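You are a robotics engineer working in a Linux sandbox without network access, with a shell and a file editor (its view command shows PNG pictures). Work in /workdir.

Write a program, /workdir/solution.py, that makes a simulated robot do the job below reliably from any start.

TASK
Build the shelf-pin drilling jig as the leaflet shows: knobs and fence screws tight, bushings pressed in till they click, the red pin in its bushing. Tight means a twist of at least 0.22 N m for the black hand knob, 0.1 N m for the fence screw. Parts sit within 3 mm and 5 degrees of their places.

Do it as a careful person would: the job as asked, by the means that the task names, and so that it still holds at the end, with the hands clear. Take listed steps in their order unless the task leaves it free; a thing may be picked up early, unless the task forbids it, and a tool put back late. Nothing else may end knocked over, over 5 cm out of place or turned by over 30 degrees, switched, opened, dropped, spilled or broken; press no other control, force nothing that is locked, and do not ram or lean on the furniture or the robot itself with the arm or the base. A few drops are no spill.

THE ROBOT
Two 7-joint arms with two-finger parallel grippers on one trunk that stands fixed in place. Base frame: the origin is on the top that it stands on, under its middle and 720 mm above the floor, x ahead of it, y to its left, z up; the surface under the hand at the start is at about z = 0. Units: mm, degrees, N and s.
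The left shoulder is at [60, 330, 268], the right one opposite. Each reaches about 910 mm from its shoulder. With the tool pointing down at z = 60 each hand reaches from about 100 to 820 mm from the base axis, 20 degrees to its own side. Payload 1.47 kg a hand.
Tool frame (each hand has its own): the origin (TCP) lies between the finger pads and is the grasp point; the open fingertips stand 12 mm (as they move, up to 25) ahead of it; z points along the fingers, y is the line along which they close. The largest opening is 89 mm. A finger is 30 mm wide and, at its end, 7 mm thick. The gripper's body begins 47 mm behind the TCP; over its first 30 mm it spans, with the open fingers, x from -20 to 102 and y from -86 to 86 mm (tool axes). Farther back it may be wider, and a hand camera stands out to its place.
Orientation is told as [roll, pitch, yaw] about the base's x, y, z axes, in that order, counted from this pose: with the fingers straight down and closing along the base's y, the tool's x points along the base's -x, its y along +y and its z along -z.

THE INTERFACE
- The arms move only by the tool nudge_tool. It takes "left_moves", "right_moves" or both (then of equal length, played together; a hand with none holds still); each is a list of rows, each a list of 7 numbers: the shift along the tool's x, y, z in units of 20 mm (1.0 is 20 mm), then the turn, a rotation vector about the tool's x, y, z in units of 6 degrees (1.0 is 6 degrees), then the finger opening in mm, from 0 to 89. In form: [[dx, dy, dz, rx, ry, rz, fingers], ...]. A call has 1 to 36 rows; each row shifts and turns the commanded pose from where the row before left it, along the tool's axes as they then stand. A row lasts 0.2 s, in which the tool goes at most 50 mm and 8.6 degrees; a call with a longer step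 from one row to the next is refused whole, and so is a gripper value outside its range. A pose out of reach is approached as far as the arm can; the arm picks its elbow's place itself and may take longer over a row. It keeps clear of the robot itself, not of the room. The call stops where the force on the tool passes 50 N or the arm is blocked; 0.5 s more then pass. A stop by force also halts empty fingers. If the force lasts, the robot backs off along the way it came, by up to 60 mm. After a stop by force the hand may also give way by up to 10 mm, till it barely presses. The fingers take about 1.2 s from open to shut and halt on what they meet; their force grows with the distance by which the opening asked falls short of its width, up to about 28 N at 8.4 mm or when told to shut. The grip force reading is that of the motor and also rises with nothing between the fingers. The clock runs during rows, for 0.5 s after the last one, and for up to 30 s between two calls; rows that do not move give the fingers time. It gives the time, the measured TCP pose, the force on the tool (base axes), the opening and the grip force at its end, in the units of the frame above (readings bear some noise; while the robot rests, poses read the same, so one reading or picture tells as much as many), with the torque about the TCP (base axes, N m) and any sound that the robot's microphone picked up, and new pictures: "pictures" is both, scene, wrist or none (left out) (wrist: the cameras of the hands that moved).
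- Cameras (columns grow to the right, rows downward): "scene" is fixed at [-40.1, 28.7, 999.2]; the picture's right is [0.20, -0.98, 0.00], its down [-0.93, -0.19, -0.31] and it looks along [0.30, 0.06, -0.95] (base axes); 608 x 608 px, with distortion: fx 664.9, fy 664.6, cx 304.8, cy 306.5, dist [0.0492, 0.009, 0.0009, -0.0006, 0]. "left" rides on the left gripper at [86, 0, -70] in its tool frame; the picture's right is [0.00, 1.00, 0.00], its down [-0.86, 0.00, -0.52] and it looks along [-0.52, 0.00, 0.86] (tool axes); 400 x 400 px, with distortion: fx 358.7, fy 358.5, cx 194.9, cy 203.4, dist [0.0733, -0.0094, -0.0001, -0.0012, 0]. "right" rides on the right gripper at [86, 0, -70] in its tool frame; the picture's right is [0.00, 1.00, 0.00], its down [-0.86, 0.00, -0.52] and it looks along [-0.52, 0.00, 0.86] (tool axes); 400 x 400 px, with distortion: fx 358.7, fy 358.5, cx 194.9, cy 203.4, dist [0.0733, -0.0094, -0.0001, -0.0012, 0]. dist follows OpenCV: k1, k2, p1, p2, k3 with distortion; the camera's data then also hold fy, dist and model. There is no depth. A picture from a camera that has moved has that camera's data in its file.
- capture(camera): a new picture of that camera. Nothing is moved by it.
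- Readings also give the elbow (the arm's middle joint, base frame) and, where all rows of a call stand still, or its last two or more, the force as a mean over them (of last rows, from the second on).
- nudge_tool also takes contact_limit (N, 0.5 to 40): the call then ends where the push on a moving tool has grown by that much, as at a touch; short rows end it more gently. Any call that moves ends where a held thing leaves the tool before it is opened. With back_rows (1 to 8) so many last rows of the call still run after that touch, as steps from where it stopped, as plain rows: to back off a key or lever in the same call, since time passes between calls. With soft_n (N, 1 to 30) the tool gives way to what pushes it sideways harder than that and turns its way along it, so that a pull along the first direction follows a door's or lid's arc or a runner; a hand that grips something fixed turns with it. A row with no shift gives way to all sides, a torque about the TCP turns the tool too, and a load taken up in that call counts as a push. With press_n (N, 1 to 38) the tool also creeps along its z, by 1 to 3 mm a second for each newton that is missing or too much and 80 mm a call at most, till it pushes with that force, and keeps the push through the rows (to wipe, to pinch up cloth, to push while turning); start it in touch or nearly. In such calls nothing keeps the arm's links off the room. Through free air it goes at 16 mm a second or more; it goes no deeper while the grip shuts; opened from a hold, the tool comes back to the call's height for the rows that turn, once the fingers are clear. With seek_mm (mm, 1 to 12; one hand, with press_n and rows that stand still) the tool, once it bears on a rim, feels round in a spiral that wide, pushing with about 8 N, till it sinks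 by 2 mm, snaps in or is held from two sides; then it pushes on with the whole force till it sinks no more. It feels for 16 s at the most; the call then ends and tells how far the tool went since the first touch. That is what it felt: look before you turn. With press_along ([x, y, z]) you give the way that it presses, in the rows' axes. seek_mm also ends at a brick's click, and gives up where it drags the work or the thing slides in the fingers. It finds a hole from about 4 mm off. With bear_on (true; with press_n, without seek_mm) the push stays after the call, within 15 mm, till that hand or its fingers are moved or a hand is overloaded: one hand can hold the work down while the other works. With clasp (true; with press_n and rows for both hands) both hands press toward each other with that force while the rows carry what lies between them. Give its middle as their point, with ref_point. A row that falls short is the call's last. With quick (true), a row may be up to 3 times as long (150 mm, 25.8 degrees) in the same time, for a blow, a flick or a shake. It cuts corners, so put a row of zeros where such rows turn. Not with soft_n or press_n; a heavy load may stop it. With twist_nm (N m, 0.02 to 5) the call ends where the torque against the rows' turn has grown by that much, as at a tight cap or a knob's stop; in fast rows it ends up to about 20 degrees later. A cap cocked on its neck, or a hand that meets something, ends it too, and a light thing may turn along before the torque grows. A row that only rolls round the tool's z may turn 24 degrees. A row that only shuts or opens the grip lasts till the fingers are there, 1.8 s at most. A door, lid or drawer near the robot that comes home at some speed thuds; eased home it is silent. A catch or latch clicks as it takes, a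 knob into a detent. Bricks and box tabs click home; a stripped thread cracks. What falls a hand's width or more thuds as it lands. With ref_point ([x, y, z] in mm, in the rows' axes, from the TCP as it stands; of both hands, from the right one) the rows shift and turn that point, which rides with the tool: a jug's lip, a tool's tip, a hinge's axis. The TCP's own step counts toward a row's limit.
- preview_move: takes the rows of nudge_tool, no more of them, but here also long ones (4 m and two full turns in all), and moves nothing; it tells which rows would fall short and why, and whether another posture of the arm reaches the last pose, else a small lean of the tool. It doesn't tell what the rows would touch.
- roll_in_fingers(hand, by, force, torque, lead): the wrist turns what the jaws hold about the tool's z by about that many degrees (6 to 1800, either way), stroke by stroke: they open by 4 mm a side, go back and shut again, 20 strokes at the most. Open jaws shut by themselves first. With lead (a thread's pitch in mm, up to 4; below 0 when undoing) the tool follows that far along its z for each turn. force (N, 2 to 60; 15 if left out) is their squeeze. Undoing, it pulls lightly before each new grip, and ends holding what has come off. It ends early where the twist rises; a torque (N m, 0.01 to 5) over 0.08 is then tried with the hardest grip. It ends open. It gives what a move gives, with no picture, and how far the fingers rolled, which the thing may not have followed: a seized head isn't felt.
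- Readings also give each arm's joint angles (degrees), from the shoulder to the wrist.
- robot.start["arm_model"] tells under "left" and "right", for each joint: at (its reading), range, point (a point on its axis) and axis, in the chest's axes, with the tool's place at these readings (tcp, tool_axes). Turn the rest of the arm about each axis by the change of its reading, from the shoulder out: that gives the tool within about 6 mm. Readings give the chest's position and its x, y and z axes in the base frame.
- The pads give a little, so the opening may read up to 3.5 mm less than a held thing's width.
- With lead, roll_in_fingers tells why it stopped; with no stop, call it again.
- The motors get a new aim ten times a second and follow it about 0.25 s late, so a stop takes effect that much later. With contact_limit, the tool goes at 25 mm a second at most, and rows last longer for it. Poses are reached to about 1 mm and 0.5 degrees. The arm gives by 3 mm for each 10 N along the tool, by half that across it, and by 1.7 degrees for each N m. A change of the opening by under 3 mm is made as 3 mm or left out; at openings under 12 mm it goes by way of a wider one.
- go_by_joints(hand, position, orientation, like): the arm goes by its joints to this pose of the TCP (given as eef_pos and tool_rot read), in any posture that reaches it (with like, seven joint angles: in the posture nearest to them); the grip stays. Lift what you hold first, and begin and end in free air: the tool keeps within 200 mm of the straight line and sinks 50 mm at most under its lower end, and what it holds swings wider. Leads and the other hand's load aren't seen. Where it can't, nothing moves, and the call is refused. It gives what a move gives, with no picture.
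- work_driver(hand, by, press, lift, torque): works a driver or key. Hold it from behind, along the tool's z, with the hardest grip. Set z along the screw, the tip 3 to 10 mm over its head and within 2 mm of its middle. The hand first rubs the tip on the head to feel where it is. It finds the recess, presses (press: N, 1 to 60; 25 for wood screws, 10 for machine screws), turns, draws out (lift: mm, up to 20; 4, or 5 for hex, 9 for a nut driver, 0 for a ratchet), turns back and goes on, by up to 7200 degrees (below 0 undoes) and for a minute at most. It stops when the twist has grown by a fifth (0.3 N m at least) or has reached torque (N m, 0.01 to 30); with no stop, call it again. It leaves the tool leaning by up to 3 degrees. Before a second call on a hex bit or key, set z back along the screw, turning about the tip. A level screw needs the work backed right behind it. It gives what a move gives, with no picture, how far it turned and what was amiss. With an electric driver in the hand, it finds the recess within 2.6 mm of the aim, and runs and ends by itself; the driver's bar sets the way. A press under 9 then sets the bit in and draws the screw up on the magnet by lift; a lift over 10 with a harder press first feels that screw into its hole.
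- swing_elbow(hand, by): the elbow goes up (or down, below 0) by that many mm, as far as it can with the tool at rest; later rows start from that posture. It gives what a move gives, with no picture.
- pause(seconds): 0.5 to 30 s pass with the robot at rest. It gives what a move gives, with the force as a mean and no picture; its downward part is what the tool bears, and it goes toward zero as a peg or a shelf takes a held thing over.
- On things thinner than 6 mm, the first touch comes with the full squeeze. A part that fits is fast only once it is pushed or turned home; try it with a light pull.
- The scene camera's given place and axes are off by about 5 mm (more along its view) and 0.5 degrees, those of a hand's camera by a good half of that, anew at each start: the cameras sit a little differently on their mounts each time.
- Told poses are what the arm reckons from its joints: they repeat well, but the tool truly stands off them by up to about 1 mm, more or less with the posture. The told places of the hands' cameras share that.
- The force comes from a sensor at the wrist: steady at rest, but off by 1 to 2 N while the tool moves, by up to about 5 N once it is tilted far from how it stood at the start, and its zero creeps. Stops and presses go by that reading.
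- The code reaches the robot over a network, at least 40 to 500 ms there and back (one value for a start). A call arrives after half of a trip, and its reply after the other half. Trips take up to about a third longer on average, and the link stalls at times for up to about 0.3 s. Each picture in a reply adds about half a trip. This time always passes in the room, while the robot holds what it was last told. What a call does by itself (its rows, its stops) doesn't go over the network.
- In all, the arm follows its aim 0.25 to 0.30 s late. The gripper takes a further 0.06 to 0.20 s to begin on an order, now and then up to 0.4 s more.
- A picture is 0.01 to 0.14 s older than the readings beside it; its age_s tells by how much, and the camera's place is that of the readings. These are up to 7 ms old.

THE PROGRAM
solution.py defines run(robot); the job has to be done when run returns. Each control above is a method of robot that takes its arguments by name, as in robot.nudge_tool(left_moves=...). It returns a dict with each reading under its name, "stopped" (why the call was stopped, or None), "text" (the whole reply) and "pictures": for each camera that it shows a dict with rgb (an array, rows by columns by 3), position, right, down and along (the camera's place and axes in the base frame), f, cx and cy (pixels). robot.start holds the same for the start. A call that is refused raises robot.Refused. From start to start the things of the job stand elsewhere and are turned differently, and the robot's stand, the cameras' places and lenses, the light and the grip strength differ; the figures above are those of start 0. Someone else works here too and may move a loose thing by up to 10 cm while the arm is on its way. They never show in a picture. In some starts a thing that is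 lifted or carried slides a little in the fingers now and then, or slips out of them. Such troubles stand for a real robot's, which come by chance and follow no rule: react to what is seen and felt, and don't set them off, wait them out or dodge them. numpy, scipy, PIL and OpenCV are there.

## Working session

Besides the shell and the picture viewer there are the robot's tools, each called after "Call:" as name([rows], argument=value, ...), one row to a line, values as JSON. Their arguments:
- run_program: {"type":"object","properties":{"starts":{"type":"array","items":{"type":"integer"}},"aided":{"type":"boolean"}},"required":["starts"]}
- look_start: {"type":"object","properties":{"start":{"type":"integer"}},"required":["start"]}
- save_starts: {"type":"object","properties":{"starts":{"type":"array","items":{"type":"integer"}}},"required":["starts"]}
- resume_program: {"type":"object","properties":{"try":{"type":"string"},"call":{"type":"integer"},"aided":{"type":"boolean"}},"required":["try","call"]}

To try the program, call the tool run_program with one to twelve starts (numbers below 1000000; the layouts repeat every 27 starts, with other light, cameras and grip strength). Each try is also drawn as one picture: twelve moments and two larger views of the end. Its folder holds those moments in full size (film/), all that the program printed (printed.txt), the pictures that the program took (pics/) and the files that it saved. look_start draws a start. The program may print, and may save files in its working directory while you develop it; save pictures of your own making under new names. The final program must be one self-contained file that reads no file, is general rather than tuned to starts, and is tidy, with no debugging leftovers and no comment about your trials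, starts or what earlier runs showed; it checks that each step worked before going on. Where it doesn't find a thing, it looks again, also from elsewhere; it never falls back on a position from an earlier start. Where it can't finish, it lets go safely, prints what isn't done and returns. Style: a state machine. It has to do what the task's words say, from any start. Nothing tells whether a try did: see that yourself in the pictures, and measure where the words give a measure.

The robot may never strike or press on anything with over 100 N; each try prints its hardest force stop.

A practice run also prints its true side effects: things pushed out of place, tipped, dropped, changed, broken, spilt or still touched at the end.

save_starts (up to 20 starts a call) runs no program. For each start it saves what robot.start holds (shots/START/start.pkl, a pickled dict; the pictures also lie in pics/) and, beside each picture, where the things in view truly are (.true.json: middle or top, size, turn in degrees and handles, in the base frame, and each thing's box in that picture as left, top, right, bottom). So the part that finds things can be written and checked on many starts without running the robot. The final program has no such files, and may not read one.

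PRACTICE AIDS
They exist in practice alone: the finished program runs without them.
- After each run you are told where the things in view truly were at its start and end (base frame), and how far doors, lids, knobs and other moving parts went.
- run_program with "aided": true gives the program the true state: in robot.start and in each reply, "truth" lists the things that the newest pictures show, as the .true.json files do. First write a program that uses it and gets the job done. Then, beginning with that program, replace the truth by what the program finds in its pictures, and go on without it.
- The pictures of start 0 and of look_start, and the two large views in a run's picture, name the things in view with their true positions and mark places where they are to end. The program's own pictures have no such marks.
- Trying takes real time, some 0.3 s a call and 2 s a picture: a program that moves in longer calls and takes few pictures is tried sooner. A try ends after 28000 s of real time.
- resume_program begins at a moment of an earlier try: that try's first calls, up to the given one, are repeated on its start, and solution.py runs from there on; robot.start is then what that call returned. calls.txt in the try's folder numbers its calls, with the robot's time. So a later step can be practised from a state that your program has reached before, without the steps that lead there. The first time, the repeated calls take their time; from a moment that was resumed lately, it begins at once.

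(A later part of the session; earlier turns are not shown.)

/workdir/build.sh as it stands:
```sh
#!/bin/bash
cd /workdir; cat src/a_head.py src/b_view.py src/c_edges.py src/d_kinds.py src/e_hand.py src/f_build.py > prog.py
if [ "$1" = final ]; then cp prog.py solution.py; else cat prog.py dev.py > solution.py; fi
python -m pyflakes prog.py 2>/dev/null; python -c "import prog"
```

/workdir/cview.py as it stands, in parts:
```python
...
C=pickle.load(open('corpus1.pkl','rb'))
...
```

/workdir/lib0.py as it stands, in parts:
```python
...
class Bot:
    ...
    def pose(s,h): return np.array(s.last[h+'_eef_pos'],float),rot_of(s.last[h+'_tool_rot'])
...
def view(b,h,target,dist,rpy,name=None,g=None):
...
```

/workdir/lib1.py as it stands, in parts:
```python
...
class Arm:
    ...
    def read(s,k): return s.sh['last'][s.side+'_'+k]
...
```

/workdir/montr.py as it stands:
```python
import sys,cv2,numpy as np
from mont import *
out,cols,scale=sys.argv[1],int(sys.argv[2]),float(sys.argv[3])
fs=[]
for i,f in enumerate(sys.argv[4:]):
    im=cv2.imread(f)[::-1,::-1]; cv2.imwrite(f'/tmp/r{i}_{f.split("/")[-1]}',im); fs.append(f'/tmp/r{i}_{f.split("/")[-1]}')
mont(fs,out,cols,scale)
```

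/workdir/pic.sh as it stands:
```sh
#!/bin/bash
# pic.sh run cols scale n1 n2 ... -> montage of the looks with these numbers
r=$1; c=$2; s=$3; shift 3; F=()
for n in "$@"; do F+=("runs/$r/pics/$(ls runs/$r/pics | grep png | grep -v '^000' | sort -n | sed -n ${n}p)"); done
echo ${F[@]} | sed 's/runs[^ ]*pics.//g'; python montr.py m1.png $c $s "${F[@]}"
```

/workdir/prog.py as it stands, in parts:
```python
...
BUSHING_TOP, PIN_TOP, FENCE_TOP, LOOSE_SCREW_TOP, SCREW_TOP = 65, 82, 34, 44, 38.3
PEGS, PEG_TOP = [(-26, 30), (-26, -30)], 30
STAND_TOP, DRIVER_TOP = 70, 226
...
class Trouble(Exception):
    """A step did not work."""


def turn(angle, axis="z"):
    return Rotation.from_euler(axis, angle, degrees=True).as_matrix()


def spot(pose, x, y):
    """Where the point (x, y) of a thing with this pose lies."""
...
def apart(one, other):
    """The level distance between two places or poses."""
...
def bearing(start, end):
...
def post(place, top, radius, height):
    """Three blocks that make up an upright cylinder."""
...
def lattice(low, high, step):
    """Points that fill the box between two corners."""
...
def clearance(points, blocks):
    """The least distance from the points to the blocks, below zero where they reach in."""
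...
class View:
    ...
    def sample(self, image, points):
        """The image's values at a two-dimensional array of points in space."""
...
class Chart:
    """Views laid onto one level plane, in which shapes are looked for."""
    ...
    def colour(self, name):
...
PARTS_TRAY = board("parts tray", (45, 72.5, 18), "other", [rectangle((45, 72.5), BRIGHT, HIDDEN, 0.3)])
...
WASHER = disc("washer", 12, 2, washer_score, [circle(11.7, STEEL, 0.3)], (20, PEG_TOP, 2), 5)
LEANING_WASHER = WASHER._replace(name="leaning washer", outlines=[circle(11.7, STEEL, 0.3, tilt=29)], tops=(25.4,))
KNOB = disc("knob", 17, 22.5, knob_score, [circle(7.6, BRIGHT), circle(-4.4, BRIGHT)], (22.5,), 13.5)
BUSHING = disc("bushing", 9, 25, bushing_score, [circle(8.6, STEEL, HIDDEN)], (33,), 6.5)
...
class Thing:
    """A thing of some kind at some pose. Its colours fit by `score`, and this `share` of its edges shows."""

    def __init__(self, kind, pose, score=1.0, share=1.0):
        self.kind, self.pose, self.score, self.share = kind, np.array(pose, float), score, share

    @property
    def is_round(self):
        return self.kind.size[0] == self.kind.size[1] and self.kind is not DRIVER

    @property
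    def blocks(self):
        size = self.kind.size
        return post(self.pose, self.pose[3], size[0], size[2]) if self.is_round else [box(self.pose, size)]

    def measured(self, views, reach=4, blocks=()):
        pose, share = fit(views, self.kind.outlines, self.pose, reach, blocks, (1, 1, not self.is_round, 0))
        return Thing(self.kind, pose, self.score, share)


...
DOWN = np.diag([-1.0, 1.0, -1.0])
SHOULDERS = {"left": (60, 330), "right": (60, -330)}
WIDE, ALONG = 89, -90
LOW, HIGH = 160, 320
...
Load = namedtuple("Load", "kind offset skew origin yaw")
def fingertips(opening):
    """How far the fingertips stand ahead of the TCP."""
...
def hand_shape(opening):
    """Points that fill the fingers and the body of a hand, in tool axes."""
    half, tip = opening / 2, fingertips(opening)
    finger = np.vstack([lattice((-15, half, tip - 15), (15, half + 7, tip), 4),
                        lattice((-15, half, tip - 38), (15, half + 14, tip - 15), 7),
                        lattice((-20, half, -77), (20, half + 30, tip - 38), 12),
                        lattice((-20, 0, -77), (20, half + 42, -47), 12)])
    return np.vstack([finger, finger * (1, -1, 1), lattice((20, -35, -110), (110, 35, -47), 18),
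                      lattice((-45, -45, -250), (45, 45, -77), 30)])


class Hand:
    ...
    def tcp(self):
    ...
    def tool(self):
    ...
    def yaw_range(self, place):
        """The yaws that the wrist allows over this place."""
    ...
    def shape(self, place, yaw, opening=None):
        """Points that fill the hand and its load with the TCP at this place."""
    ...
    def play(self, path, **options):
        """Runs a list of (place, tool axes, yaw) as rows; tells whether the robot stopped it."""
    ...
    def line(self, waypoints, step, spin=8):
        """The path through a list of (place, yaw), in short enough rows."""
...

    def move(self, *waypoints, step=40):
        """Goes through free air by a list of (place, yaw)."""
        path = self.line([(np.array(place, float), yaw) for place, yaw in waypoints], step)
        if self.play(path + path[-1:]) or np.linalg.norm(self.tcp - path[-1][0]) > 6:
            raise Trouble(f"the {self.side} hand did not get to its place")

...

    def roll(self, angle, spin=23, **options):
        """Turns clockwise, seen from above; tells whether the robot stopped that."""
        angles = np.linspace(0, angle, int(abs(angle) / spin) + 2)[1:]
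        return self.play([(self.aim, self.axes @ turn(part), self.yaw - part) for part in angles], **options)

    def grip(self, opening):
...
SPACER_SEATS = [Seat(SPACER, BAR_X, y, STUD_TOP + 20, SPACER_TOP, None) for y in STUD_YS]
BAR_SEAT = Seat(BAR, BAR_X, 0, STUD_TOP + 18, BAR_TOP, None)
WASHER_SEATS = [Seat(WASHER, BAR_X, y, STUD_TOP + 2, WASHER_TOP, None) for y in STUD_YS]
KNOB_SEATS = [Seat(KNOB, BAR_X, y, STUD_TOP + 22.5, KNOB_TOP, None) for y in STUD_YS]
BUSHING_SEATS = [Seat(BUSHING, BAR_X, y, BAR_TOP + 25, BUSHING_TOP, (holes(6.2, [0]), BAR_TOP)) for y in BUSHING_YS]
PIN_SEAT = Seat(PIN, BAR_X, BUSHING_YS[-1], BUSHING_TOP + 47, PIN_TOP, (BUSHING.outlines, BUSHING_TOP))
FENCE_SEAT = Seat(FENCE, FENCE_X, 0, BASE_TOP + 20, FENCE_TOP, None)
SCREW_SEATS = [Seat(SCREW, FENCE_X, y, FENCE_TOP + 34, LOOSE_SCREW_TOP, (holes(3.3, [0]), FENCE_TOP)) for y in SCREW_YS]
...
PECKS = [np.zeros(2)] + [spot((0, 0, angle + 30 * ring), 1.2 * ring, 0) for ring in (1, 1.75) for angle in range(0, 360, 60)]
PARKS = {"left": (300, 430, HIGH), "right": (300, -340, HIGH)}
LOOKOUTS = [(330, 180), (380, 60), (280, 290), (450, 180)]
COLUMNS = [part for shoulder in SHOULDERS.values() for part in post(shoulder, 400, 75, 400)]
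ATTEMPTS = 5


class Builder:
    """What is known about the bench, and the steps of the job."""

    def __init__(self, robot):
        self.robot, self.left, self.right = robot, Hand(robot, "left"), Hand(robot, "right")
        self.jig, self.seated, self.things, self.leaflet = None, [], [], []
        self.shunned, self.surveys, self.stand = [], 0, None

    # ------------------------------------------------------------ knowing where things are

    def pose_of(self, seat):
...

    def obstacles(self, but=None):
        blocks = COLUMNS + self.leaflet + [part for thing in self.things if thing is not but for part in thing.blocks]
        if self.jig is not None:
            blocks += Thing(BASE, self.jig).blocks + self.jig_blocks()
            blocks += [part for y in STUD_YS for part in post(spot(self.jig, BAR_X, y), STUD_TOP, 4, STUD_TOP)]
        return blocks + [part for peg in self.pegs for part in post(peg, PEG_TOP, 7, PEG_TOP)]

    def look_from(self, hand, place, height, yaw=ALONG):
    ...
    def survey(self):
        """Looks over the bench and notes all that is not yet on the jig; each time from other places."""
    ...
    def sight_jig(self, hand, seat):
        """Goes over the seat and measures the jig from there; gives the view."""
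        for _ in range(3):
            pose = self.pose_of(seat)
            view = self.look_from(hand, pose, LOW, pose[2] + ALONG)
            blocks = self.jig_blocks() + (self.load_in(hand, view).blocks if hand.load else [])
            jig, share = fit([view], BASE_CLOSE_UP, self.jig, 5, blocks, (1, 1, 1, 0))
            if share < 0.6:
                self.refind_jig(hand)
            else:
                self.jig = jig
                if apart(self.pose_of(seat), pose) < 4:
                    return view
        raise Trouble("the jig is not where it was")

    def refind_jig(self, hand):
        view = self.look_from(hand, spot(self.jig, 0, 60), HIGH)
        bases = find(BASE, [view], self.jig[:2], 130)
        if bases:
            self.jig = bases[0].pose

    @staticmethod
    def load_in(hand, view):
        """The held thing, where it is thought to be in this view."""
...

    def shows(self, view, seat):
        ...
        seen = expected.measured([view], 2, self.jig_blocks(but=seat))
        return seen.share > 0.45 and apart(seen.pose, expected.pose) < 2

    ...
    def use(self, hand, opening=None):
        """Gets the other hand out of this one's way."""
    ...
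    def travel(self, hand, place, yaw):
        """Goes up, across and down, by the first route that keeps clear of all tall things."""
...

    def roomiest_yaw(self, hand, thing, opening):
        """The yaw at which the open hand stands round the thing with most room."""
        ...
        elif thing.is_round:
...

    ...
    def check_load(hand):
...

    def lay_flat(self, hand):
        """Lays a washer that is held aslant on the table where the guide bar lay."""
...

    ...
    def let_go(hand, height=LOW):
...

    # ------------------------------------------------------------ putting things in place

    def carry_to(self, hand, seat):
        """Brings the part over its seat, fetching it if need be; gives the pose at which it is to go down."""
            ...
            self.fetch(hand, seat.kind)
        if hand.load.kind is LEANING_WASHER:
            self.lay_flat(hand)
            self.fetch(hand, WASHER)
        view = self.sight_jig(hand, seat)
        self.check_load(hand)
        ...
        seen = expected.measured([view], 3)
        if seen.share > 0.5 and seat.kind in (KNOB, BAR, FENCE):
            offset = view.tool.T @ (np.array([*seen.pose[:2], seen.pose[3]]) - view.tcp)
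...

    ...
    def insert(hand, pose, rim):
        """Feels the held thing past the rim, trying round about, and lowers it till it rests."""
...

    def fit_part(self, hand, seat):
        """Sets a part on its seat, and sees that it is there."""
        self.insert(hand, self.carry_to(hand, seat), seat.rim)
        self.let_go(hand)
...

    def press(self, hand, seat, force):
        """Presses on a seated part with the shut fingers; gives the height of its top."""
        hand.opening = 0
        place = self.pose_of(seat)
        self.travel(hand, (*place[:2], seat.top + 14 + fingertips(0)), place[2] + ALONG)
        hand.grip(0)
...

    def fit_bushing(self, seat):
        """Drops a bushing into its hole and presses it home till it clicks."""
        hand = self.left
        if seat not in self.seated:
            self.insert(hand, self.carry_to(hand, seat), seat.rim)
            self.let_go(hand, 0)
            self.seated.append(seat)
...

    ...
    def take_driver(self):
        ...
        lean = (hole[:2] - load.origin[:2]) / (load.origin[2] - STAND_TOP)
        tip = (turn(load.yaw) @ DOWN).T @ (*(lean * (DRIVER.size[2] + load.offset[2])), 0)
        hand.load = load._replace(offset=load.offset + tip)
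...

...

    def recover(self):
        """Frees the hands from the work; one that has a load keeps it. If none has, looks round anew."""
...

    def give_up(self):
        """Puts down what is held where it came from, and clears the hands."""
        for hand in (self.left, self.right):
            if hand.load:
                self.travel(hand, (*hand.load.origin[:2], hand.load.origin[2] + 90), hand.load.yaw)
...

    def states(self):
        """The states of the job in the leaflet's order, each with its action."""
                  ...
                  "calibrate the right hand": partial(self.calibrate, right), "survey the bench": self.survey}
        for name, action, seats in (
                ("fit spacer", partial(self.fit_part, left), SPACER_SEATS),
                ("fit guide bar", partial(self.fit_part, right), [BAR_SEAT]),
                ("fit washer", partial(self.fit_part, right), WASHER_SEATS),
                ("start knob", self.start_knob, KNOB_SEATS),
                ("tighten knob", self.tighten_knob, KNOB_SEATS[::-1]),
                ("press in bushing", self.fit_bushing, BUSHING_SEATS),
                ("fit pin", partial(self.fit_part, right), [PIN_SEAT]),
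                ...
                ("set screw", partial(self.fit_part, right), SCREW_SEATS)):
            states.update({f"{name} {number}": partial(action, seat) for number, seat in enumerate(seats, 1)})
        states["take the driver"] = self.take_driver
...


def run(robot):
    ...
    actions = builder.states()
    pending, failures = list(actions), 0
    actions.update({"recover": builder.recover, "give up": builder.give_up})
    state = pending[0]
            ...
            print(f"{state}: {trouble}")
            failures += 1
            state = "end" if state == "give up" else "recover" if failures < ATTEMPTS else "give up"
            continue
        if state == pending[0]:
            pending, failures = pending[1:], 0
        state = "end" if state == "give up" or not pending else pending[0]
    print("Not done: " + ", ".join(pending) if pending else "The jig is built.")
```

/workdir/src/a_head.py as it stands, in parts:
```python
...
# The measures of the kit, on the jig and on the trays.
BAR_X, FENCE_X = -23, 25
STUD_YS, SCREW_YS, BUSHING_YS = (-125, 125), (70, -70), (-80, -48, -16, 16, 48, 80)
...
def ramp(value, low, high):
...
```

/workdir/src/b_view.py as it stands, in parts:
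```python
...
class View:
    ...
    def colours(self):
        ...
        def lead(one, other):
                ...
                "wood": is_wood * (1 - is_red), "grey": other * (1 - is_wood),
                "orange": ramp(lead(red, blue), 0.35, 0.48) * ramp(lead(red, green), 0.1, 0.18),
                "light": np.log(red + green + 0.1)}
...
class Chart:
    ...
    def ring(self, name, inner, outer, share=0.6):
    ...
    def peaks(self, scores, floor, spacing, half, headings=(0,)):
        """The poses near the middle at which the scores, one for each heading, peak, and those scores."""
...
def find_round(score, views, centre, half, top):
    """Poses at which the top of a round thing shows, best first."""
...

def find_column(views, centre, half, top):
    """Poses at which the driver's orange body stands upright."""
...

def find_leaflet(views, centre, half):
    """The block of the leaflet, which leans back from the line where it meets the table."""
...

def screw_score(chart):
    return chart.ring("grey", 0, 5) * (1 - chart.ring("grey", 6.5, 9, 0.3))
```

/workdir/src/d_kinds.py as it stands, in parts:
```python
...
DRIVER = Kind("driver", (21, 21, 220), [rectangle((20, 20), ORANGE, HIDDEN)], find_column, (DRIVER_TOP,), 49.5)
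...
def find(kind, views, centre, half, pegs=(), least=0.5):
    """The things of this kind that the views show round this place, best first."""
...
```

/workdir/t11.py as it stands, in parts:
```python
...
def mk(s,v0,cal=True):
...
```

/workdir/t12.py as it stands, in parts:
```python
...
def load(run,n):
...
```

View /workdir/m1.png

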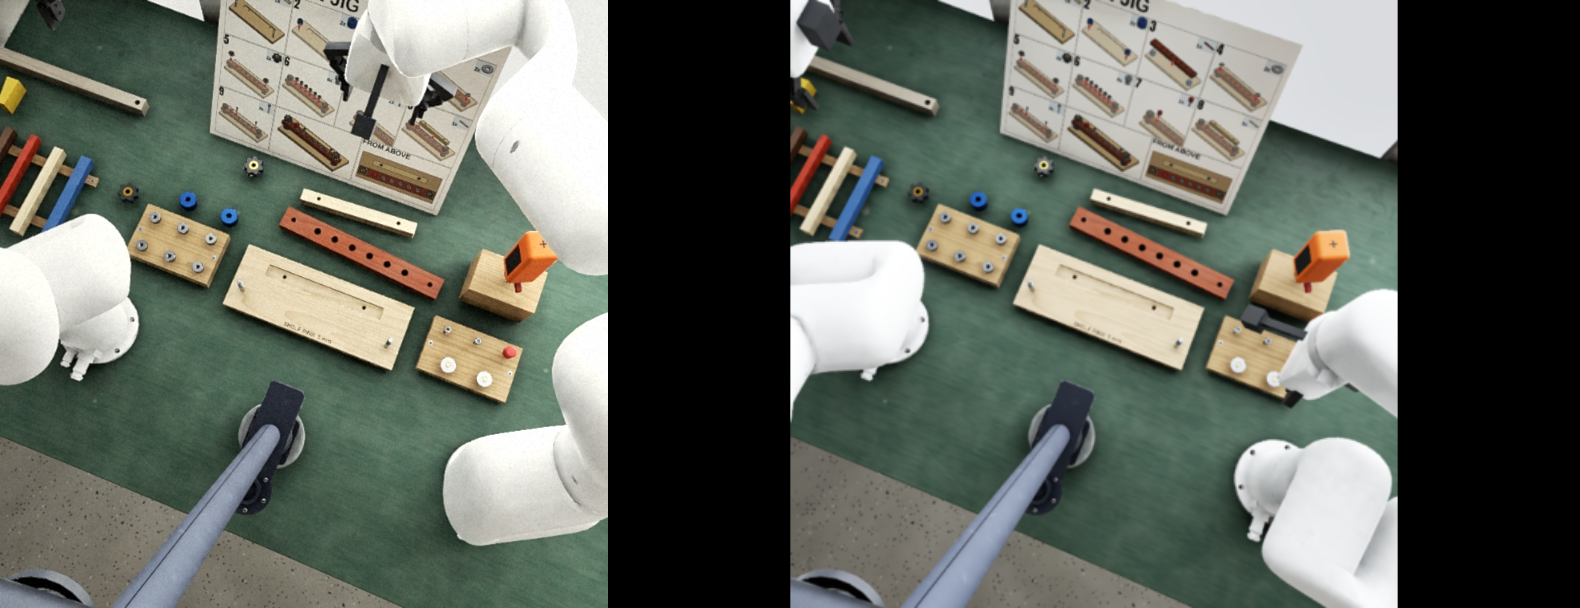

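```bash
cd /workdir && python - <<'EOF'
import re
p='src/b_view.py'; s=open(p).read()
a=s.index('def find_column'); b=s.index('def find_leaflet')
s=s[:a]+'''def find_driver(views, centre, half, top):
    """Poses at which the driver's square top may lie."""
    return [((x, y, heading, top), score) for (x, y, _, _), score in find_round(driver_score, views, centre, half, top)[:3]
            for heading in range(-36, 37, 12)]


'''+s[b:]
s=s.replace('''def screw_score(chart):''','''def driver_score(chart):
    cross = ramp(chart.ring("light", 9, 15) - chart.ring("light", 0, 4), 0.0, 0.15)
    return chart.ring("orange", 9, 17) * cross * (1 - chart.ring("orange", 28, 34, 0.3) ** 2)


def screw_score(chart):''')
s=s.replace('''"orange": ramp(lead(red, blue), 0.35, 0.48) * ramp(lead(red, green), 0.1, 0.18),''','''"orange": ramp(lead(red, blue), 0.14, 0.24) * ramp(lead(red, green), 0.06, 0.12),''')
open(p,'w').write(s)
p='src/d_kinds.py'; s=open(p).read()
s=s.replace('find_column','find_driver'); open(p,'w').write(s)
p='src/a_head.py'; s=open(p).read()
s=s.replace('BAR_X, FENCE_X = -23, 25','BAR_X, FENCE_X = -22, 25'); open(p,'w').write(s)
EOF
./build.sh; sed -n 1,30p t11.py | cut -c1-220; cat > t14.py <<'EOF'
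from t12 import *
for run,nss,c in (('022_start40',([18,19],[39,40],[47,48],[55,56],[63,64]),(380,-200)),('022_start31',([18,19],[39,40],[51,52]),(330,-250))):
    for ns in nss:
        V=[load(run,n) for n in ns]
        print(run,ns,[(np.round(t.pose,1).tolist(),round(t.share,2),round(t.score,2)) for t in find(DRIVER,V,c,150,(),0.3)],[ (np.round(p[:2]),round(s,2)) for p,s in find_round(driver_score,V,c,150,226)[:3]])
EOF
python t14.py | sed 's/np.float[0-9]*//g'
```

```text
from cview import *
import time,json
for f in 'a_head b_view c_edges d_kinds'.split(): exec(open(f'src/{f}.py').read())
exec(open('dbg.py').read())
np.set_printoptions(suppress=True,linewidth=250,precision=1)
CAL=pickle.load(open('cal1.pkl','rb'))
def tipof(w): return float(np.interp(w,[28,36,45,60,75,89],[25.2,24.6,23.5,21.2,17.5,12.3]))
def mk(s,v0,cal=True):
    w=v0['width']/2; t=tipof(v0['width']); m=3 if cal else 7
    bl=[Block(v0['pos'],v0['rot'],(-15-m,lo,-60),(15+m,hi,t+m)) for lo,hi in((w-m,w+45),(-w-45,-w+m))]
    return View(v0['pic'],CAL[s,v0['side']][0] if cal else np.zeros(6),v0['pos'],v0['rot'],bl)
def show(name,T): print('   ',name,*['(%.0f %.0f %.0f z%.0f %s%.2f*%.2f)'%(*t.pose,'L' if t.kind is LEANING_WASHER else '',t.share,t.score) for t in T[:4]])
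if __name__=='__main__':
  for s,V in sorted(C.items()):
    t0=time.time(); O=[v for v in V if v['tag']=='over']; print('START',s)
    raw=[mk(s,O[2],False)]
    B=find(BASE,raw,(330,80),(150,200),least=0.2); show('base',B); show('bar',find(BAR,raw,(330,80),(150,200),least=0.2))
    b=B[0].pose[:2]
    ov=[mk(s,v) for v in O]
    L=find_leaflet(ov,b+[250,0],(100,150))
    for v in ov: v.blocks+=L
    for k,vs,c,h in((BAR,ov[4:],(130,0),(150,150)),(FENCE,ov[4:],(130,0),(150,150)),(BUSHING_TRAY,ov[:2],(60,300),(150,150)),(PARTS_TRAY,ov[3:4],(60,-300),(150,150)),(SCREW,ov[3:4],(20,-260),(150,150))):
        show(k.name,find(k,vs,b+c,h,[b+[10,-255]+p for p in PEGS],0.3))
    print('   %.1f s'%(time.time()-t0))
022_start40 [18, 19] [([401.2, -198.5, -0.1, 226.0], (0.9), (0.91))] [(array([ 399., -202.]), (0.91)), (array([ 398., -150.]), (0.65)), (array([ 250., -299.]), (0.62))]
022_start40 [39, 40] [([401.0, -198.7, 1.0, 226.0], (1.0), (0.95)), ([395.0, -154.0, 7.3, 226.0], (0.4), (0.68))] [(array([ 403., -197.]), (0.95)), (array([ 395., -154.]), (0.68)), (array([ 388., -130.]), (0.64))]
022_start40 [47, 48] [([401.2, -198.6, 0.2, 226.0], (1.0), (0.95))] [(array([ 404., -197.]), (0.95)), (array([ 395., -155.]), (0.76)), (array([ 247., -319.]), (0.64))]
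022_start40 [55, 56] [([403.5, -198.5, -0.8, 226.0], (0.76), (0.9))] [(array([ 401., -198.]), (0.9)), (array([ 251., -291.]), (0.62)), (array([ 268., -289.]), (0.6))]
022_start40 [63, 64] [([400.7, -198.7, 2.4, 226.0], (1.0), (0.94)), ([388.3, -157.6, 26.6, 226.0], (0.37), (0.65))] [(array([ 401., -198.]), (0.94)), (array([ 392., -156.]), (0.65)), (array([ 383., -135.]), (0.63))]
022_start31 [18, 19] [([348.2, -213.5, 17.7, 226.0], (0.45), (0.68))] [(array([ 349., -205.]), (0.68)), (array([ 183., -352.]), (0.61)), (array([ 203., -351.]), (0.61))]
022_start31 [39, 40] [([359.7, -243.6, 26.0, 226.0], (0.95), (0.69)), ([348.7, -204.2, 10.3, 226.0], (0.37), (0.67))] [(array([ 357., -246.]), (0.69)), (array([ 356., -218.]), (0.67)), (array([ 345., -203.]), (0.67))]
022_start31 [51, 52] [([359.4, -244.8, 25.8, 226.0], (0.9), (0.96))] [(array([ 358., -245.]), (0.96)), (array([ 344., -205.]), (0.79)), (array([ 203., -368.]), (0.65))]
```

```bash
cd /workdir && grep -h "T .*driver" runs/022_start40/trace.txt runs/022_start31/trace.txt; ./pic.sh 022_start31 4 1 18 19 39 51
```

```text
061_right.png 063_right.png 201_right.png 247_right.png
```

View /workdir/m1.png

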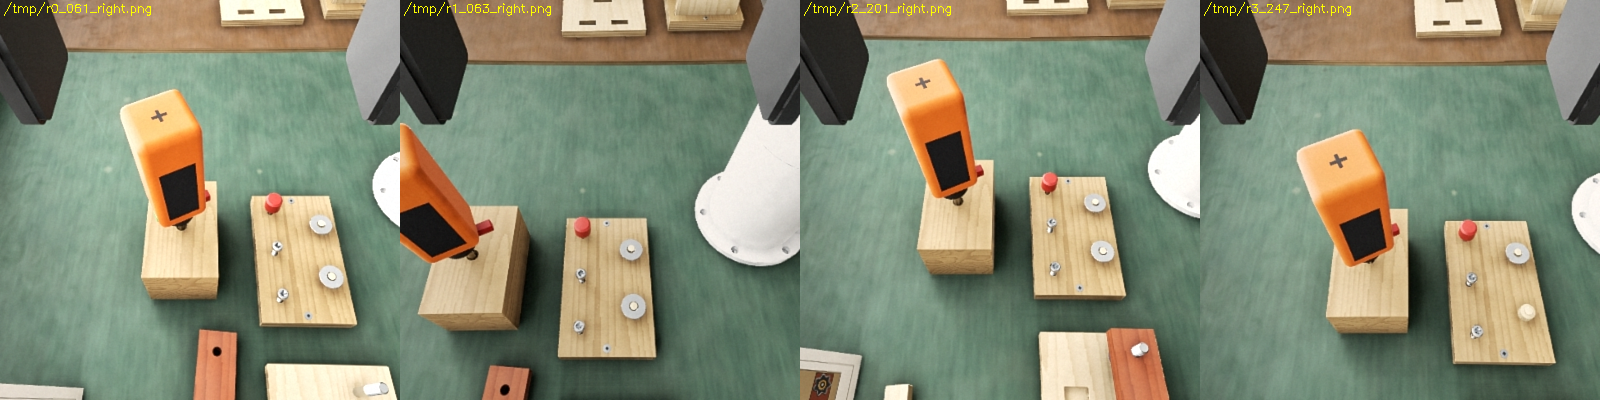

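```bash
cd /workdir && cat > t14.py <<'EOF'
from t12 import *
ims=[]
for run,nss,c in (('022_start31',([18],[19],[39,40],[51,52]),(359,-244)),('022_start40',([18,19],[63,64]),(401,-199))):
    for ns in nss:
        V=[load(run,n) for n in ns]
        ch=Chart(V,c,60,226,1); m=60
        print(ns,[round(float(x[m,m]),2) for x in (ch.ring("orange",9,17),ch.ring("light",9,15)-ch.ring("light",0,4),ch.ring("orange",28,34,0.3),ch.count)],V[0].sample(V[0].rgb,np.array([[[c[0]+12,c[1],226.]]])))
        ims.append(np.vstack([V[0].sample(V[0].rgb,ch.points),np.dstack([ch.colour('orange')/np.maximum(ch.count,1)]*3),np.dstack([ch.count/2]*3)]))
cv2.imwrite('m1.png',cv2.resize(np.clip(np.hstack(ims)[...,::-1],0,1)*255,None,fx=1.5,fy=1.5))
EOF
python t14.py
```

```text
[18] [0.51, 0.14, 0.2, 1.0] [[[0.99408597 0.82243925 0.525585  ]]]
[19] [nan, nan, nan, 0.0] [[[0.95725185 0.7619516  0.55876255]]]
[39, 40] [0.7, 0.14, 0.21, 1.0] [[[0.9883584  0.800185   0.56047446]]]
[51, 52] [1.0, 0.15, 0.2, 1.0] [[[0.9808109  0.73888624 0.46713743]]]
[18, 19] [1.0, 0.36, 0.31, 1.0] [[[0.8404397  0.51198506 0.17933322]]]
[63, 64] [1.0, 0.3, 0.26, 1.0] [[[0.8940014  0.53333884 0.19201435]]][ WARN:0@0.469] global loadsave.cpp:1063 imwrite_ Unsupported depth image for selected encoder is fallbacked to CV_8U.
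```

```bash
cd /workdir && python - <<'EOF'
p='src/b_view.py'; s=open(p).read()
a=s.index('def find_driver'); b=s.index('def find_leaflet')
s=s[:a]+'''def find_driver(views, centre, half, top):
    """Poses at which a cross lies on top of an upright orange body."""
    chart, *lower = (Chart(views, centre, np.add(half, 35), top - depth, 1.5) for depth in (0, 30, 60))
    cross = ramp(chart.ring("light", 9, 15) - chart.ring("light", 0, 4.5), 0.0, 0.15)
    body = ramp(sum(level.ring("orange", 10, 20, 0.3) for level in lower), 0.3, 0.9)
    face = chart.ring("wood", 9, 17) + chart.ring("red", 9, 17)
    free = ramp(chart.ring("table", 28, 34, 0.3) + chart.ring("grey", 28, 34, 0.3), 0.0, 0.3)
    return [((x, y, heading, top), score) for (x, y, _, _), score in chart.peaks([cross * body * face * free], 0.3, 12, half)[:3]
            for heading in range(-36, 37, 12)]


'''+s[b:]
a=s.index('def driver_score'); b=s.index('def screw_score')
s=s[:a]+s[b:]
s=s.replace('''"orange": ramp(lead(red, blue), 0.14, 0.24) * ramp(lead(red, green), 0.06, 0.12),''','''"orange": ramp(lead(red, blue), 0.33, 0.45) * ramp(lead(red, green), 0.1, 0.16),''')
open(p,'w').write(s)
EOF
./build.sh; cat > t14.py <<'EOF'
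from t12 import *
def sh(V,c): return [(np.round(t.pose[:3],1).tolist(),round(t.share,2),round(t.score,2)) for t in find(DRIVER,V,c,150,(),0.3)]
for run,nss,c in (('022_start40',([18,19],[39,40],[47,48],[55,56],[63,64]),(380,-200)),('022_start31',([18,19],[39,40],[51,52]),(330,-250))):
    for ns in nss:
        V=[load(run,n) for n in ns]
        print(run,ns,sh(V,c))
from t11 import *
for s,V in sorted(C.items()):
    O=[v for v in V if v['tag']=='over']
    print(s,sh([mk(s,O[3])],(380,-200)),'|',sh([mk(s,O[3]),mk(s,O[4])],(380,-200)))
EOF
python t14.py | sed 's/np.float[0-9]*//g'
```

```text
022_start40 [18, 19] [([401.2, -198.5, -0.1], (0.9), 1)]
022_start40 [39, 40] [([401.1, -198.6, -0.3], (0.95), 1)]
022_start40 [47, 48] [([401.2, -198.6, 0.9], (1.0), 1)]
022_start40 [55, 56] [([403.5, -198.3, 1.5], (0.95), 1)]
022_start40 [63, 64] [([400.9, -198.7, -0.4], (0.95), 1), ([387.5, -155.9, 26.7], (0.37), (0.71))]
022_start31 [18, 19] [([359.8, -244.0, 26.0], (0.9), 1)]
022_start31 [39, 40] [([359.7, -243.6, 25.9], (0.95), 1), ([341.4, -202.3, 22.9], (0.33), (0.54))]
022_start31 [51, 52] [([359.4, -244.8, 25.8], (0.9), 1)]
3 [([366.8, -200.2, 2.6], (0.6), (0.98))] | [([366.8, -200.2, 2.6], (0.6), (0.98))]
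4 [([337.5, -237.9, -14.9], (0.61), (0.99))] | [([337.5, -237.9, -14.9], (0.61), (0.99))]
5 [([405.0, -200.0, -1.9], (0.88), (0.92))] | [([405.0, -200.0, -1.9], (0.88), (0.92))]
9 [([403.5, -201.0, -1.0], (1.0), 1)] | [([403.5, -201.0, -1.0], (1.0), 1)]
14 [([405.0, -201.8, 0.3], (1.0), 1)] | [([405.0, -201.8, 0.3], (1.0), 1)]
21 [([402.0, -197.2, 0.8], (1.0), (0.86)), ([365.6, -199.2, 2.1], (0.6), (0.93))] | [([402.0, -197.2, 0.8], (1.0), (0.86)), ([365.6, -199.2, 2.1], (0.6), (0.93))]
```

```bash
cd /workdir && python - <<'EOF'
def sub(p,pairs):
    s=open(p).read()
    for a,b in pairs:
        if isinstance(a,tuple):
            i=s.index(a[0]); j=s.index(a[1],i); s=s[:i]+b+s[j:]
        else:
            assert s.count(a)==1,(a,s.count(a)); s=s.replace(a,b)
    open(p,'w').write(s)
open('ed.py','w').write('''def sub(p,pairs):
    p='/workdir/src/'+p; s=open(p).read()
    for a,b in pairs:
        if isinstance(a,tuple):
            i=s.index(a[0]); j=s.index(a[1],i); s=s[:i]+b+s[j:]
        else:
            assert s.count(a)==1,(a,s.count(a)); s=s.replace(a,b)
    open(p,'w').write(s)
''')
from ed import sub
sub('a_head.py',[('''    """A step did not work."""
''','''    """A step did not work."""


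class OutOfReach(Trouble):
    """An arm fell short of its aim."""
''')])
sub('e_hand.py',[(('    finger = np.vstack([','    return np.vstack([finger'),'''    finger = np.vstack([lattice((-14.5, half, tip - 17), (14.5, half + 7, tip), 4),
                        lattice((-15, half, tip - 38), (15, half + 12, tip - 17), 6),
                        lattice((-20, half, -47), (20, half + 24, tip - 38), 12),
                        lattice((-20, 0, -77), (20, half + 42, -47), 12)])
'''),
(('    def move(self','    def roll('),'''    def follow(self, path, **options):
        """Plays a path and checks that the arm got to its end, unless the robot stopped it; tells whether it did."""
        stopped = self.play(path, **options)
        if not stopped and np.linalg.norm(self.tcp - path[-1][0]) > 6:
            raise OutOfReach(f"the {self.side} hand did not get to its place")
        return stopped

    def move(self, *waypoints, step=40):
        """Goes through free air by a list of (place, yaw)."""
        path = self.line([(np.array(place, float), yaw) for place, yaw in waypoints], step)
        if self.follow(path + path[-1:]):
            raise Trouble(f"the {self.side} hand was stopped on its way")

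    def settle(self, place, yaw):
        """Goes a short way, and corrects till the hand is measured to be there."""
        place = np.array(place, float)
        self.move((place, yaw), step=15)
        for _ in range(3):
            shift, error = place - self.tcp, Rotation.from_matrix(turn(yaw) @ DOWN @ self.tool.T).as_rotvec()
            if np.linalg.norm(shift * (1, 1, 0.5)) < 0.5 and np.degrees(np.linalg.norm(error)) < 0.5:
                break
            self.play([(self.aim + 0.6 * shift, Rotation.from_rotvec(0.6 * error).as_matrix() @ self.axes, self.yaw)])

    def glide(self, place, step, limit=None):
        """Goes straight to a place without turning; tells whether a touch of `limit` newtons ended that."""
        places = np.linspace(self.aim, place, int(np.linalg.norm(place - self.aim) / step) + 2)[1:]
        path = [(place, self.axes, self.yaw) for place in places]
        return self.follow(path, **({"contact_limit": limit} if limit else {}))

    def slide(self, height, step, limit=None):
        """Glides up or down."""
        return self.glide(np.array([*self.aim[:2], height]), step, limit)

''')])
sub('f_build.py',[
('''PARKS = {"left": (300, 430, HIGH), "right": (300, -340, HIGH)}''','''PARKS = {"left": (300, 540, HIGH), "right": (300, -540, HIGH)}'''),
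('''

class Builder:''','''

def plan_pushes(start, goal, tray, posts):
    """First pushes, best first, that lead a flat washer between the posts (x, y, radius) to the goal.

    Gives the end of each push, and how far to the side of the washer the shut fingers go behind it.
    """
    nodes = np.array([start, goal, *(spot(tray, x, y) for x in range(-36, 13, 6) for y in range(-63, 64, 7))])
    margins = (PARTS_TRAY.size[:2] - abs((nodes - tray[:2]) @ turn(tray[2])[:2, :2])).min(1)
    ways = nodes - nodes[:, None]
    lengths = np.linalg.norm(ways, axis=2, keepdims=True) + 1e-9
    ahead, aside = (np.einsum("ijk,ipk->ijp", axis / lengths, posts[:, :2] - nodes[:, None])
                    for axis in (ways, ways[..., ::-1] * (-1, 1)))
    washer = np.where(ahead > 0, np.hypot(np.maximum(ahead - lengths, 0), aside) - WASHER.size[0], np.inf)
    beyond = np.maximum(0, np.maximum(-35 - ahead, ahead - lengths + 8))
    sides = (0, 4, -4, 8, -8)
    rooms = np.array([(np.minimum(washer, np.hypot(beyond, np.maximum(0, abs(aside - side) - 15))) - posts[:, 2])
                      .min(2).clip(1e-3, 6) - abs(side) / 1e5 for side in sides])
    lengths = lengths[..., 0]
    costs = np.where((lengths > 1) & (margins > 3 + lengths / 14), 1 + lengths / 200 + 3 / rooms.max(0), np.inf)
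    rest = np.where(np.arange(len(nodes)) == 1, 0, np.inf)
    for _ in range(5):
        rest = np.minimum(rest, (costs + rest).min(1))
    totals = costs[0] + rest
    return [(nodes[k], sides[rooms[:, 0, k].argmax()]) for k in np.argsort(totals)[:30] if totals[k] < 30]


class Builder:'''),
('''        self.shunned, self.surveys, self.stand = [], 0, None
''','''        self.shunned, self.surveys, self.stand, self.troubles = [], 0, None, []
'''),
('''    @property
    def pegs(self):
        return [spot(thing.pose, *peg) for thing in self.things if thing.kind is PARTS_TRAY for peg in PEGS]
''','''    @property
    def tray(self):
        for thing in self.things:
            if thing.kind is PARTS_TRAY:
                return thing
        raise Trouble("the parts tray is not in sight")

    @property
    def pegs(self):
        return [spot(thing.pose, *peg) for thing in self.things if thing.kind is PARTS_TRAY for peg in PEGS]
'''),
('seen.share > 0.45 and','seen.share > 0.4 and'),
(('    def roomiest_yaw','    @staticmethod\n    def check_load'),'''    def next_thing(self, kind):
        """The thing of this kind to take next. Washers on pegs come first, then the one nearest the tray's corner."""
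        choice = [thing for thing in self.things if thing.kind.size == kind.size]
        if not choice:
            raise Trouble(f"no {kind.name} is in sight")
        if kind is WASHER:
            corner = self.corner(self.right)
            choice.sort(key=lambda washer: (washer.pose[3] != PEG_TOP, apart(washer.pose, corner)))
        return choice[0]

    def hand_for(self, kind):
        """The hand that holds a thing, else the nearer one, unless its arm cannot fold so far."""
        for hand in (self.left, self.right):
            if hand.load:
                return hand
        reaches = {hand: apart(self.next_thing(kind).pose, SHOULDERS[hand.side]) for hand in (self.left, self.right)}
        swaps = sum(isinstance(trouble, OutOfReach) for trouble in self.troubles) + (min(reaches.values()) < 188)
        return sorted(reaches, key=reaches.get)[int(swaps % 2)]

    def roomiest_yaw(self, hand, places, yaws, opening, but):
        """The yaw at which the hand has most room with its TCP at these places, and that room."""
        low, high = hand.yaw_range(places[0])
        tips = places[0][2] - fingertips(opening)
        blocks = [part for part in self.obstacles(but)
                  if part.origin[2] + part.high[2] > tips and clearance(np.array(places), [part]) < 200]
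        rooms = {yaw: min(9, *(clearance(hand.shape(place, yaw, opening), blocks) for place in places))
                 for yaw in yaws if low < yaw < high}
        yaw = max(rooms, key=lambda yaw: rooms[yaw] - abs(yaw - ALONG) / 150)
        return yaw, rooms[yaw]

    def grip_pose(self, hand, thing):
        """The place of the TCP and the yaw at which the thing is to be gripped."""
        x, y, heading, top = thing.pose
        place = np.array([x, y, top - thing.kind.bite + fingertips(2 * thing.kind.size[0])])
        if not thing.is_round:
            return place, heading + ALONG
        yaws = heading + HALF_TURNS if thing.kind is LEANING_WASHER else range(-450, 91, 10)
        return place, self.roomiest_yaw(hand, [place], yaws, hand.opening, thing)[0]

    def examine(self, hand, kind):
        """Brings the hand over a thing of this kind and measures it from there."""
        thing = self.next_thing(kind)
        _, yaw = self.grip_pose(hand, thing)
        for _ in range(3):
            top = thing.pose[3]
            views = [self.look_from(hand, thing.pose, height, yaw) for height in (max(LOW, top + 110), top + 75)]
            if kind is WASHER:
                tray = self.tray.measured(views, 3)
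                self.tray.pose = tray.pose if tray.share > 0.6 else self.tray.pose
            if kind is DRIVER or thing.is_round:
                found = find(kind, views, thing.pose[:2], 15, self.pegs, 0.55)
            else:
                found = [seen for seen in [thing.measured(views, 6)] if seen.share > 0.55]
            self.things.remove(thing)
            if not found:
                raise Trouble(f"the {kind.name} is not where it was")
            before, thing = thing, found[0]
            self.things.insert(0, thing)
            earlier, (_, yaw) = yaw, self.grip_pose(hand, thing)
            if apart(thing.pose, before.pose) < 10 and abs(yaw - earlier) < 25:
                break
        return thing

    def fetch(self, hand, kind):
        """Finds a thing of this kind and takes it."""
        self.use(hand, 2 * kind.size[0] + (26 if kind is DRIVER else 11))
        if kind is WASHER:
            self.fetch_washer(hand)
        else:
            thing = self.examine(hand, kind)
            self.take(hand, thing, *self.grip_pose(hand, thing))

    def take(self, hand, thing, place, yaw):
        """Grips a thing from above and lifts it clear."""
        kind, (x, y, heading, top) = thing.kind, thing.pose
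        hand.settle((*place[:2], top + 10 + fingertips(hand.opening)), yaw)
        if hand.slide(place[2], 2, 3):
            raise Trouble(f"the fingers do not get round the {kind.name}")
        hand.grip(0)
        if abs(hand.width - 2 * kind.size[0]) > 2.5:
            raise Trouble(f"the fingers missed the {kind.name}")
        self.things.remove(thing)
        offset = hand.tool.T @ ((x, y, top) - hand.tcp) * (1, 0, 1)
        hand.load = Load(kind, offset, heading - yaw, hand.tcp, yaw)
        hand.slide(hand.aim[2] + (90 if kind is DRIVER else 25), 4)
        self.check_load(hand)

'''),
(('    def lay_flat','    @staticmethod\n    def let_go'),''),
('''    # ------------------------------------------------------------ putting things in place
''','''    # ------------------------------------------------------------ washers that are off their pegs

    def fetch_washer(self, hand):
        """A flat washer is too thin to pinch: it is pushed out over a corner of the tray and taken there."""
        for _ in range(12):
            hand.opening = 34
            washer = self.examine(hand, WASHER)
            if washer.pose[3] == PEG_TOP:
                return self.take(hand, washer, *self.grip_pose(hand, washer))
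            corner = self.corner(hand)
            inward, aside = turn(corner[2])[:2, :2].T @ (washer.pose[:2] - corner[:2])
            if washer.kind is LEANING_WASHER:
                self.take(hand, washer, *self.grip_pose(hand, washer))
                self.lay_flat(hand, spot(corner, 18, 0))
            elif inward < 7.5 and abs(aside) < 4:
                return self.take(hand, washer, *self.corner_grip(hand, corner)[:2])
            else:
                self.push(hand, washer, spot(corner, 6, 0))
        raise Trouble("the washer does not get to the tray's corner")

    def corner(self, hand):
        """The roomier of the tray's corners by the pegs, with the heading that points into the tray."""
        pose, (width, length, _) = self.tray.pose, PARTS_TRAY.size
        corners = [(*spot(pose, -width, -sign * length), pose[2] + 45 * sign) for sign in (1, -1)]
        return max(corners, key=lambda corner: self.corner_grip(hand, corner)[2])

    def corner_grip(self, hand, corner):
        place = np.array([*spot(corner, -4.2, 0), PARTS_TRAY.size[2] - 3.3 + fingertips(24)])
        washers = [thing for thing in self.things if thing.kind.size == WASHER.size]
        return place, *self.roomiest_yaw(hand, [place], corner[2] + HALF_TURNS, 34, [self.tray, *washers])

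    def lay_flat(self, hand, place):
        """Puts down on the tray a washer that is held aslant."""
        top = PARTS_TRAY.size[2] + WASHER.size[2]
        self.travel(hand, (*place, top + 40), ALONG)
        hand.slide(top + 2 - hand.load.offset[2], 1, 1.5)
        self.let_go(hand, 0)
        self.things.insert(0, Thing(WASHER, (*place, 0, top)))

    def push(self, hand, washer, goal):
        """Pushes a flat washer one straight stretch towards the goal, with the side of the shut fingers."""
        others = [(*thing.pose[:2], thing.kind.size[0]) for thing in self.things if thing.is_round and thing is not washer]
        posts = np.array([(*peg, PEG_RADIUS) for peg in self.pegs] + others)
        height = PARTS_TRAY.size[2] + 0.6 + fingertips(0)
        if washer.pose[3] != PARTS_TRAY.size[2] + WASHER.size[2]:
            raise Trouble("the washer lies where it cannot be picked up")
        for end, side in plan_pushes(washer.pose[:2], goal, self.tray.pose, posts):
            heading = bearing(washer.pose, end)
            first, last = (np.array([*spot((*place[:2], heading), -behind, side), height])
                           for place, behind in ((washer.pose, 23), (end, 19)))
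            yaw, room = self.roomiest_yaw(hand, [first, last], heading + ALONG + HALF_TURNS, 0, [washer])
            if room > 1:
                break
        else:
            raise Trouble("there is no room to push the washer")
        hand.opening = 0
        hand.move((first + (0, 0, 50), yaw))
        hand.settle(first + (0, 0, 15), yaw)
        if hand.slide(height, 1, 2) and hand.tcp[2] > height + 1:
            raise Trouble("the fingers do not get behind the washer")
        hand.glide(hand.aim + last - hand.tcp, 2, 5)
        washer.pose[:2] = spot((*hand.tcp[:2], heading), 19, -side)
        hand.glide(np.array([*spot((*hand.aim[:2], heading), -2, 0), height + 6]), 3)
        hand.slide(height + 50, 20)

    # ------------------------------------------------------------ putting things in place
'''),
('''        if hand.load.kind is LEANING_WASHER:
            self.lay_flat(hand)
            self.fetch(hand, WASHER)
''',''),
(('        if seen.share > 0.5 and seat.kind in','        pose = self.pose_of(seat)\n        if seat.mark'),'''        if seen.share > 0.5:
            shift = view.tool.T @ (*(seen.pose - expected.pose)[:2], 0)
            shift[0] *= abs(shift[0]) > 1.8
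            skew = hand.load.skew + seen.pose[2] - expected.pose[2]
            hand.load = hand.load._replace(offset=hand.load.offset + shift, skew=skew)
'''),
('''    def fit_part(self, hand, seat):
        """Sets a part on its seat, and sees that it is there."""
''','''    def fit_part(self, seat):
        """Sets a part on its seat, and sees that it is there."""
        hand = self.hand_for(seat.kind)
'''),
('''        hand = self.left
        if seat not in self.seated:
''','''        hand = self.left
        if seat not in self.seated:
            hand = self.hand_for(BUSHING)
'''),
('''        hand.opening = 0
        place = self.pose_of(seat)
        self.travel(hand, (*place[:2], seat.top + 14''','''        self.use(hand)
        hand.opening = 0
        place = self.pose_of(seat)
        self.travel(hand, (*place[:2], seat.top + 14'''),
('''        hand = self.left
        pose = self.carry_to(hand, seat)''','''        hand = self.hand_for(KNOB)
        pose = self.carry_to(hand, seat)'''),
('''    def obstacles(self, but=None):
        blocks = COLUMNS + self.leaflet + [part for thing in self.things if thing is not but for part in thing.blocks]''','''    def obstacles(self, but=()):
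        blocks = COLUMNS + self.leaflet + [part for thing in self.things if thing not in but for part in thing.blocks]'''),
('yaws, hand.opening, thing)[0]','yaws, hand.opening, [thing])[0]'),
('post(peg, PEG_TOP, 7, PEG_TOP)','post(peg, PEG_TOP, PEG_RADIUS, PEG_TOP)'),
(('    def recover(self)','    def give_up'),'''    def free_hands(self):
        """Lifts the hands off the work; one that has a load keeps it."""
        for hand in (self.left, self.right):
            if not hand.load and hand.aim[2] < LOW - 5:
                hand.grip(min(WIDE, hand.width + 10))
            if hand.aim[2] < LOW - 5:
                hand.slide(LOW, 10)

    def recover(self):
        """Frees the hands and, unless one of them has a load, looks round anew."""
        self.free_hands()
        if self.surveys and not (self.left.load or self.right.load):
            self.survey()

'''),
('''and clears the hands."""
        for hand''','''and clears the hands."""
        self.free_hands()
        for hand'''),
(('        for name, action, seats in (','            states.update({f"{name}'),'''        for name, action, seats in (
                ("fit spacer", self.fit_part, SPACER_SEATS), ("fit guide bar", self.fit_part, [BAR_SEAT]),
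                ("fit washer", self.fit_part, WASHER_SEATS), ("start knob", self.start_knob, KNOB_SEATS),
                ("tighten knob", self.tighten_knob, KNOB_SEATS[::-1]),
                ("press in bushing", self.fit_bushing, BUSHING_SEATS), ("fit pin", self.fit_part, [PIN_SEAT]),
                ("fit fence", self.fit_part, [FENCE_SEAT]), ("set screw", self.fit_part, SCREW_SEATS)):
'''),
('''    pending, failures = list(actions), 0
''','''    pending = list(actions)
'''),
('''            failures += 1
            state = "end" if state == "give up" else "recover" if failures < ATTEMPTS else "give up"''','''            builder.troubles.append(trouble)
            state = "end" if state == "give up" else "recover" if len(builder.troubles) < ATTEMPTS else "give up"'''),
('''            pending, failures = pending[1:], 0''','''            pending, builder.troubles = pending[1:], []'''),
('''    print("Not done: " + ", ".join(pending) if pending else "The jig is built.")''','''    print(f'Not done: "{pending[0]}" and all that follows it.' if pending else "The jig is built.")'''),
('''        tip = (turn(load.yaw) @ DOWN).T @ (*(lean * (DRIVER.size[2] + load.offset[2])), 0)''','''        tip = (turn(load.yaw) @ DOWN).T @ (*(lean * (DRIVER.size[2] + load.offset[2])), 0) * (1, 0, 0)'''),
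('ATTEMPTS = 5','HALF_TURNS = np.arange(-720, 361, 180)\nATTEMPTS = 5'),
])
sub('a_head.py',[('PEGS, PEG_TOP = [(-26, 30), (-26, -30)], 30','PEGS, PEG_RADIUS, PEG_TOP = [(-26, 30), (-26, -30)], 7, 30')])
EOF
./build.sh; cat > t15.py <<'EOF'
from prog import *
import time
tray=np.array([0,0,0,18.]); goal=spot((-45,-72.5,45),6,0)
posts=np.array([(-26,30,7),(-26,-30,7),(26,50,5.4),(26,0,5.4),(26,-50,9)])
for s in [(-33,10), (-12,12), (-29,-49), (-30,-10), (-32,11), (-13,10), (-21,11), (-8,25), (-8,-11), (-20,52), (-15,14),(-32,-60),(-42,-64.5),(-37,-69.5)]:
    p=np.array(s,float); out=[]; t0=time.time()
    for i in range(7):
        P=plan_pushes(p,goal,tray,posts)
        if not P: out.append('none'); break
        p,side=P[0]; out.append((p.round().tolist(),side))
        if apart(p,goal)<1: break
    print(s,out,'%.2f'%(time.time()-t0))
EOF
python t15.py
```

```text
(-33, 10) [([6.0, -7.0], -8), ([0.0, -63.0], -4), ([-24.0, -56.0], 8), ([-30.0, -63.0], 8), ([-41.0, -68.0], 4)] 0.14
(-12, 12) [([0.0, 14.0], -8), ([0.0, -35.0], 0), ([-24.0, -63.0], 4), ([-30.0, -63.0], 0), ([-41.0, -68.0], 4)] 0.13
(-29, -49) [([-36.0, -49.0], 8), ([-30.0, -63.0], -8), ([-41.0, -68.0], 4)] 0.08
(-30, -10) [([0.0, 0.0], 8), ([0.0, -35.0], 0), ([-24.0, -63.0], 4), ([-30.0, -63.0], 0), ([-41.0, -68.0], 4)] 0.14
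(-32, 11) [([0.0, 0.0], -8), ([0.0, -35.0], 0), ([-24.0, -63.0], 4), ([-30.0, -63.0], 0), ([-41.0, -68.0], 4)] 0.14
(-13, 10) [([0.0, 14.0], -4), ([0.0, -35.0], 0), ([-24.0, -63.0], 4), ([-30.0, -63.0], 0), ([-41.0, -68.0], 4)] 0.14
(-21, 11) [([0.0, 7.0], -8), ([-6.0, -63.0], 4), ([-36.0, -56.0], 8), ([-30.0, -63.0], -4), ([-41.0, -68.0], 4)] 0.15
(-8, 25) [([0.0, -35.0], 8), ([-24.0, -63.0], 4), ([-30.0, -63.0], 0), ([-41.0, -68.0], 4)] 0.11
(-8, -11) [([0.0, -35.0], 4), ([-24.0, -63.0], 4), ([-30.0, -63.0], 0), ([-41.0, -68.0], 4)] 0.12
(-20, 52) [([0.0, 49.0], 8), ([0.0, -35.0], 0), ([-24.0, -63.0], 4), ([-30.0, -63.0], 0), ([-41.0, -68.0], 4)] 0.14
(-15, 14) [([0.0, 21.0], -8), ([0.0, -35.0], 0), ([-24.0, -63.0], 4), ([-30.0, -63.0], 0), ([-41.0, -68.0], 4)] 0.14
(-32, -60) [([-41.0, -68.0], 8)] 0.03
(-42, -64.5) [([-41.0, -68.0], -4)] 0.03
(-37, -69.5) [([-41.0, -68.0], 0)] 0.03
```

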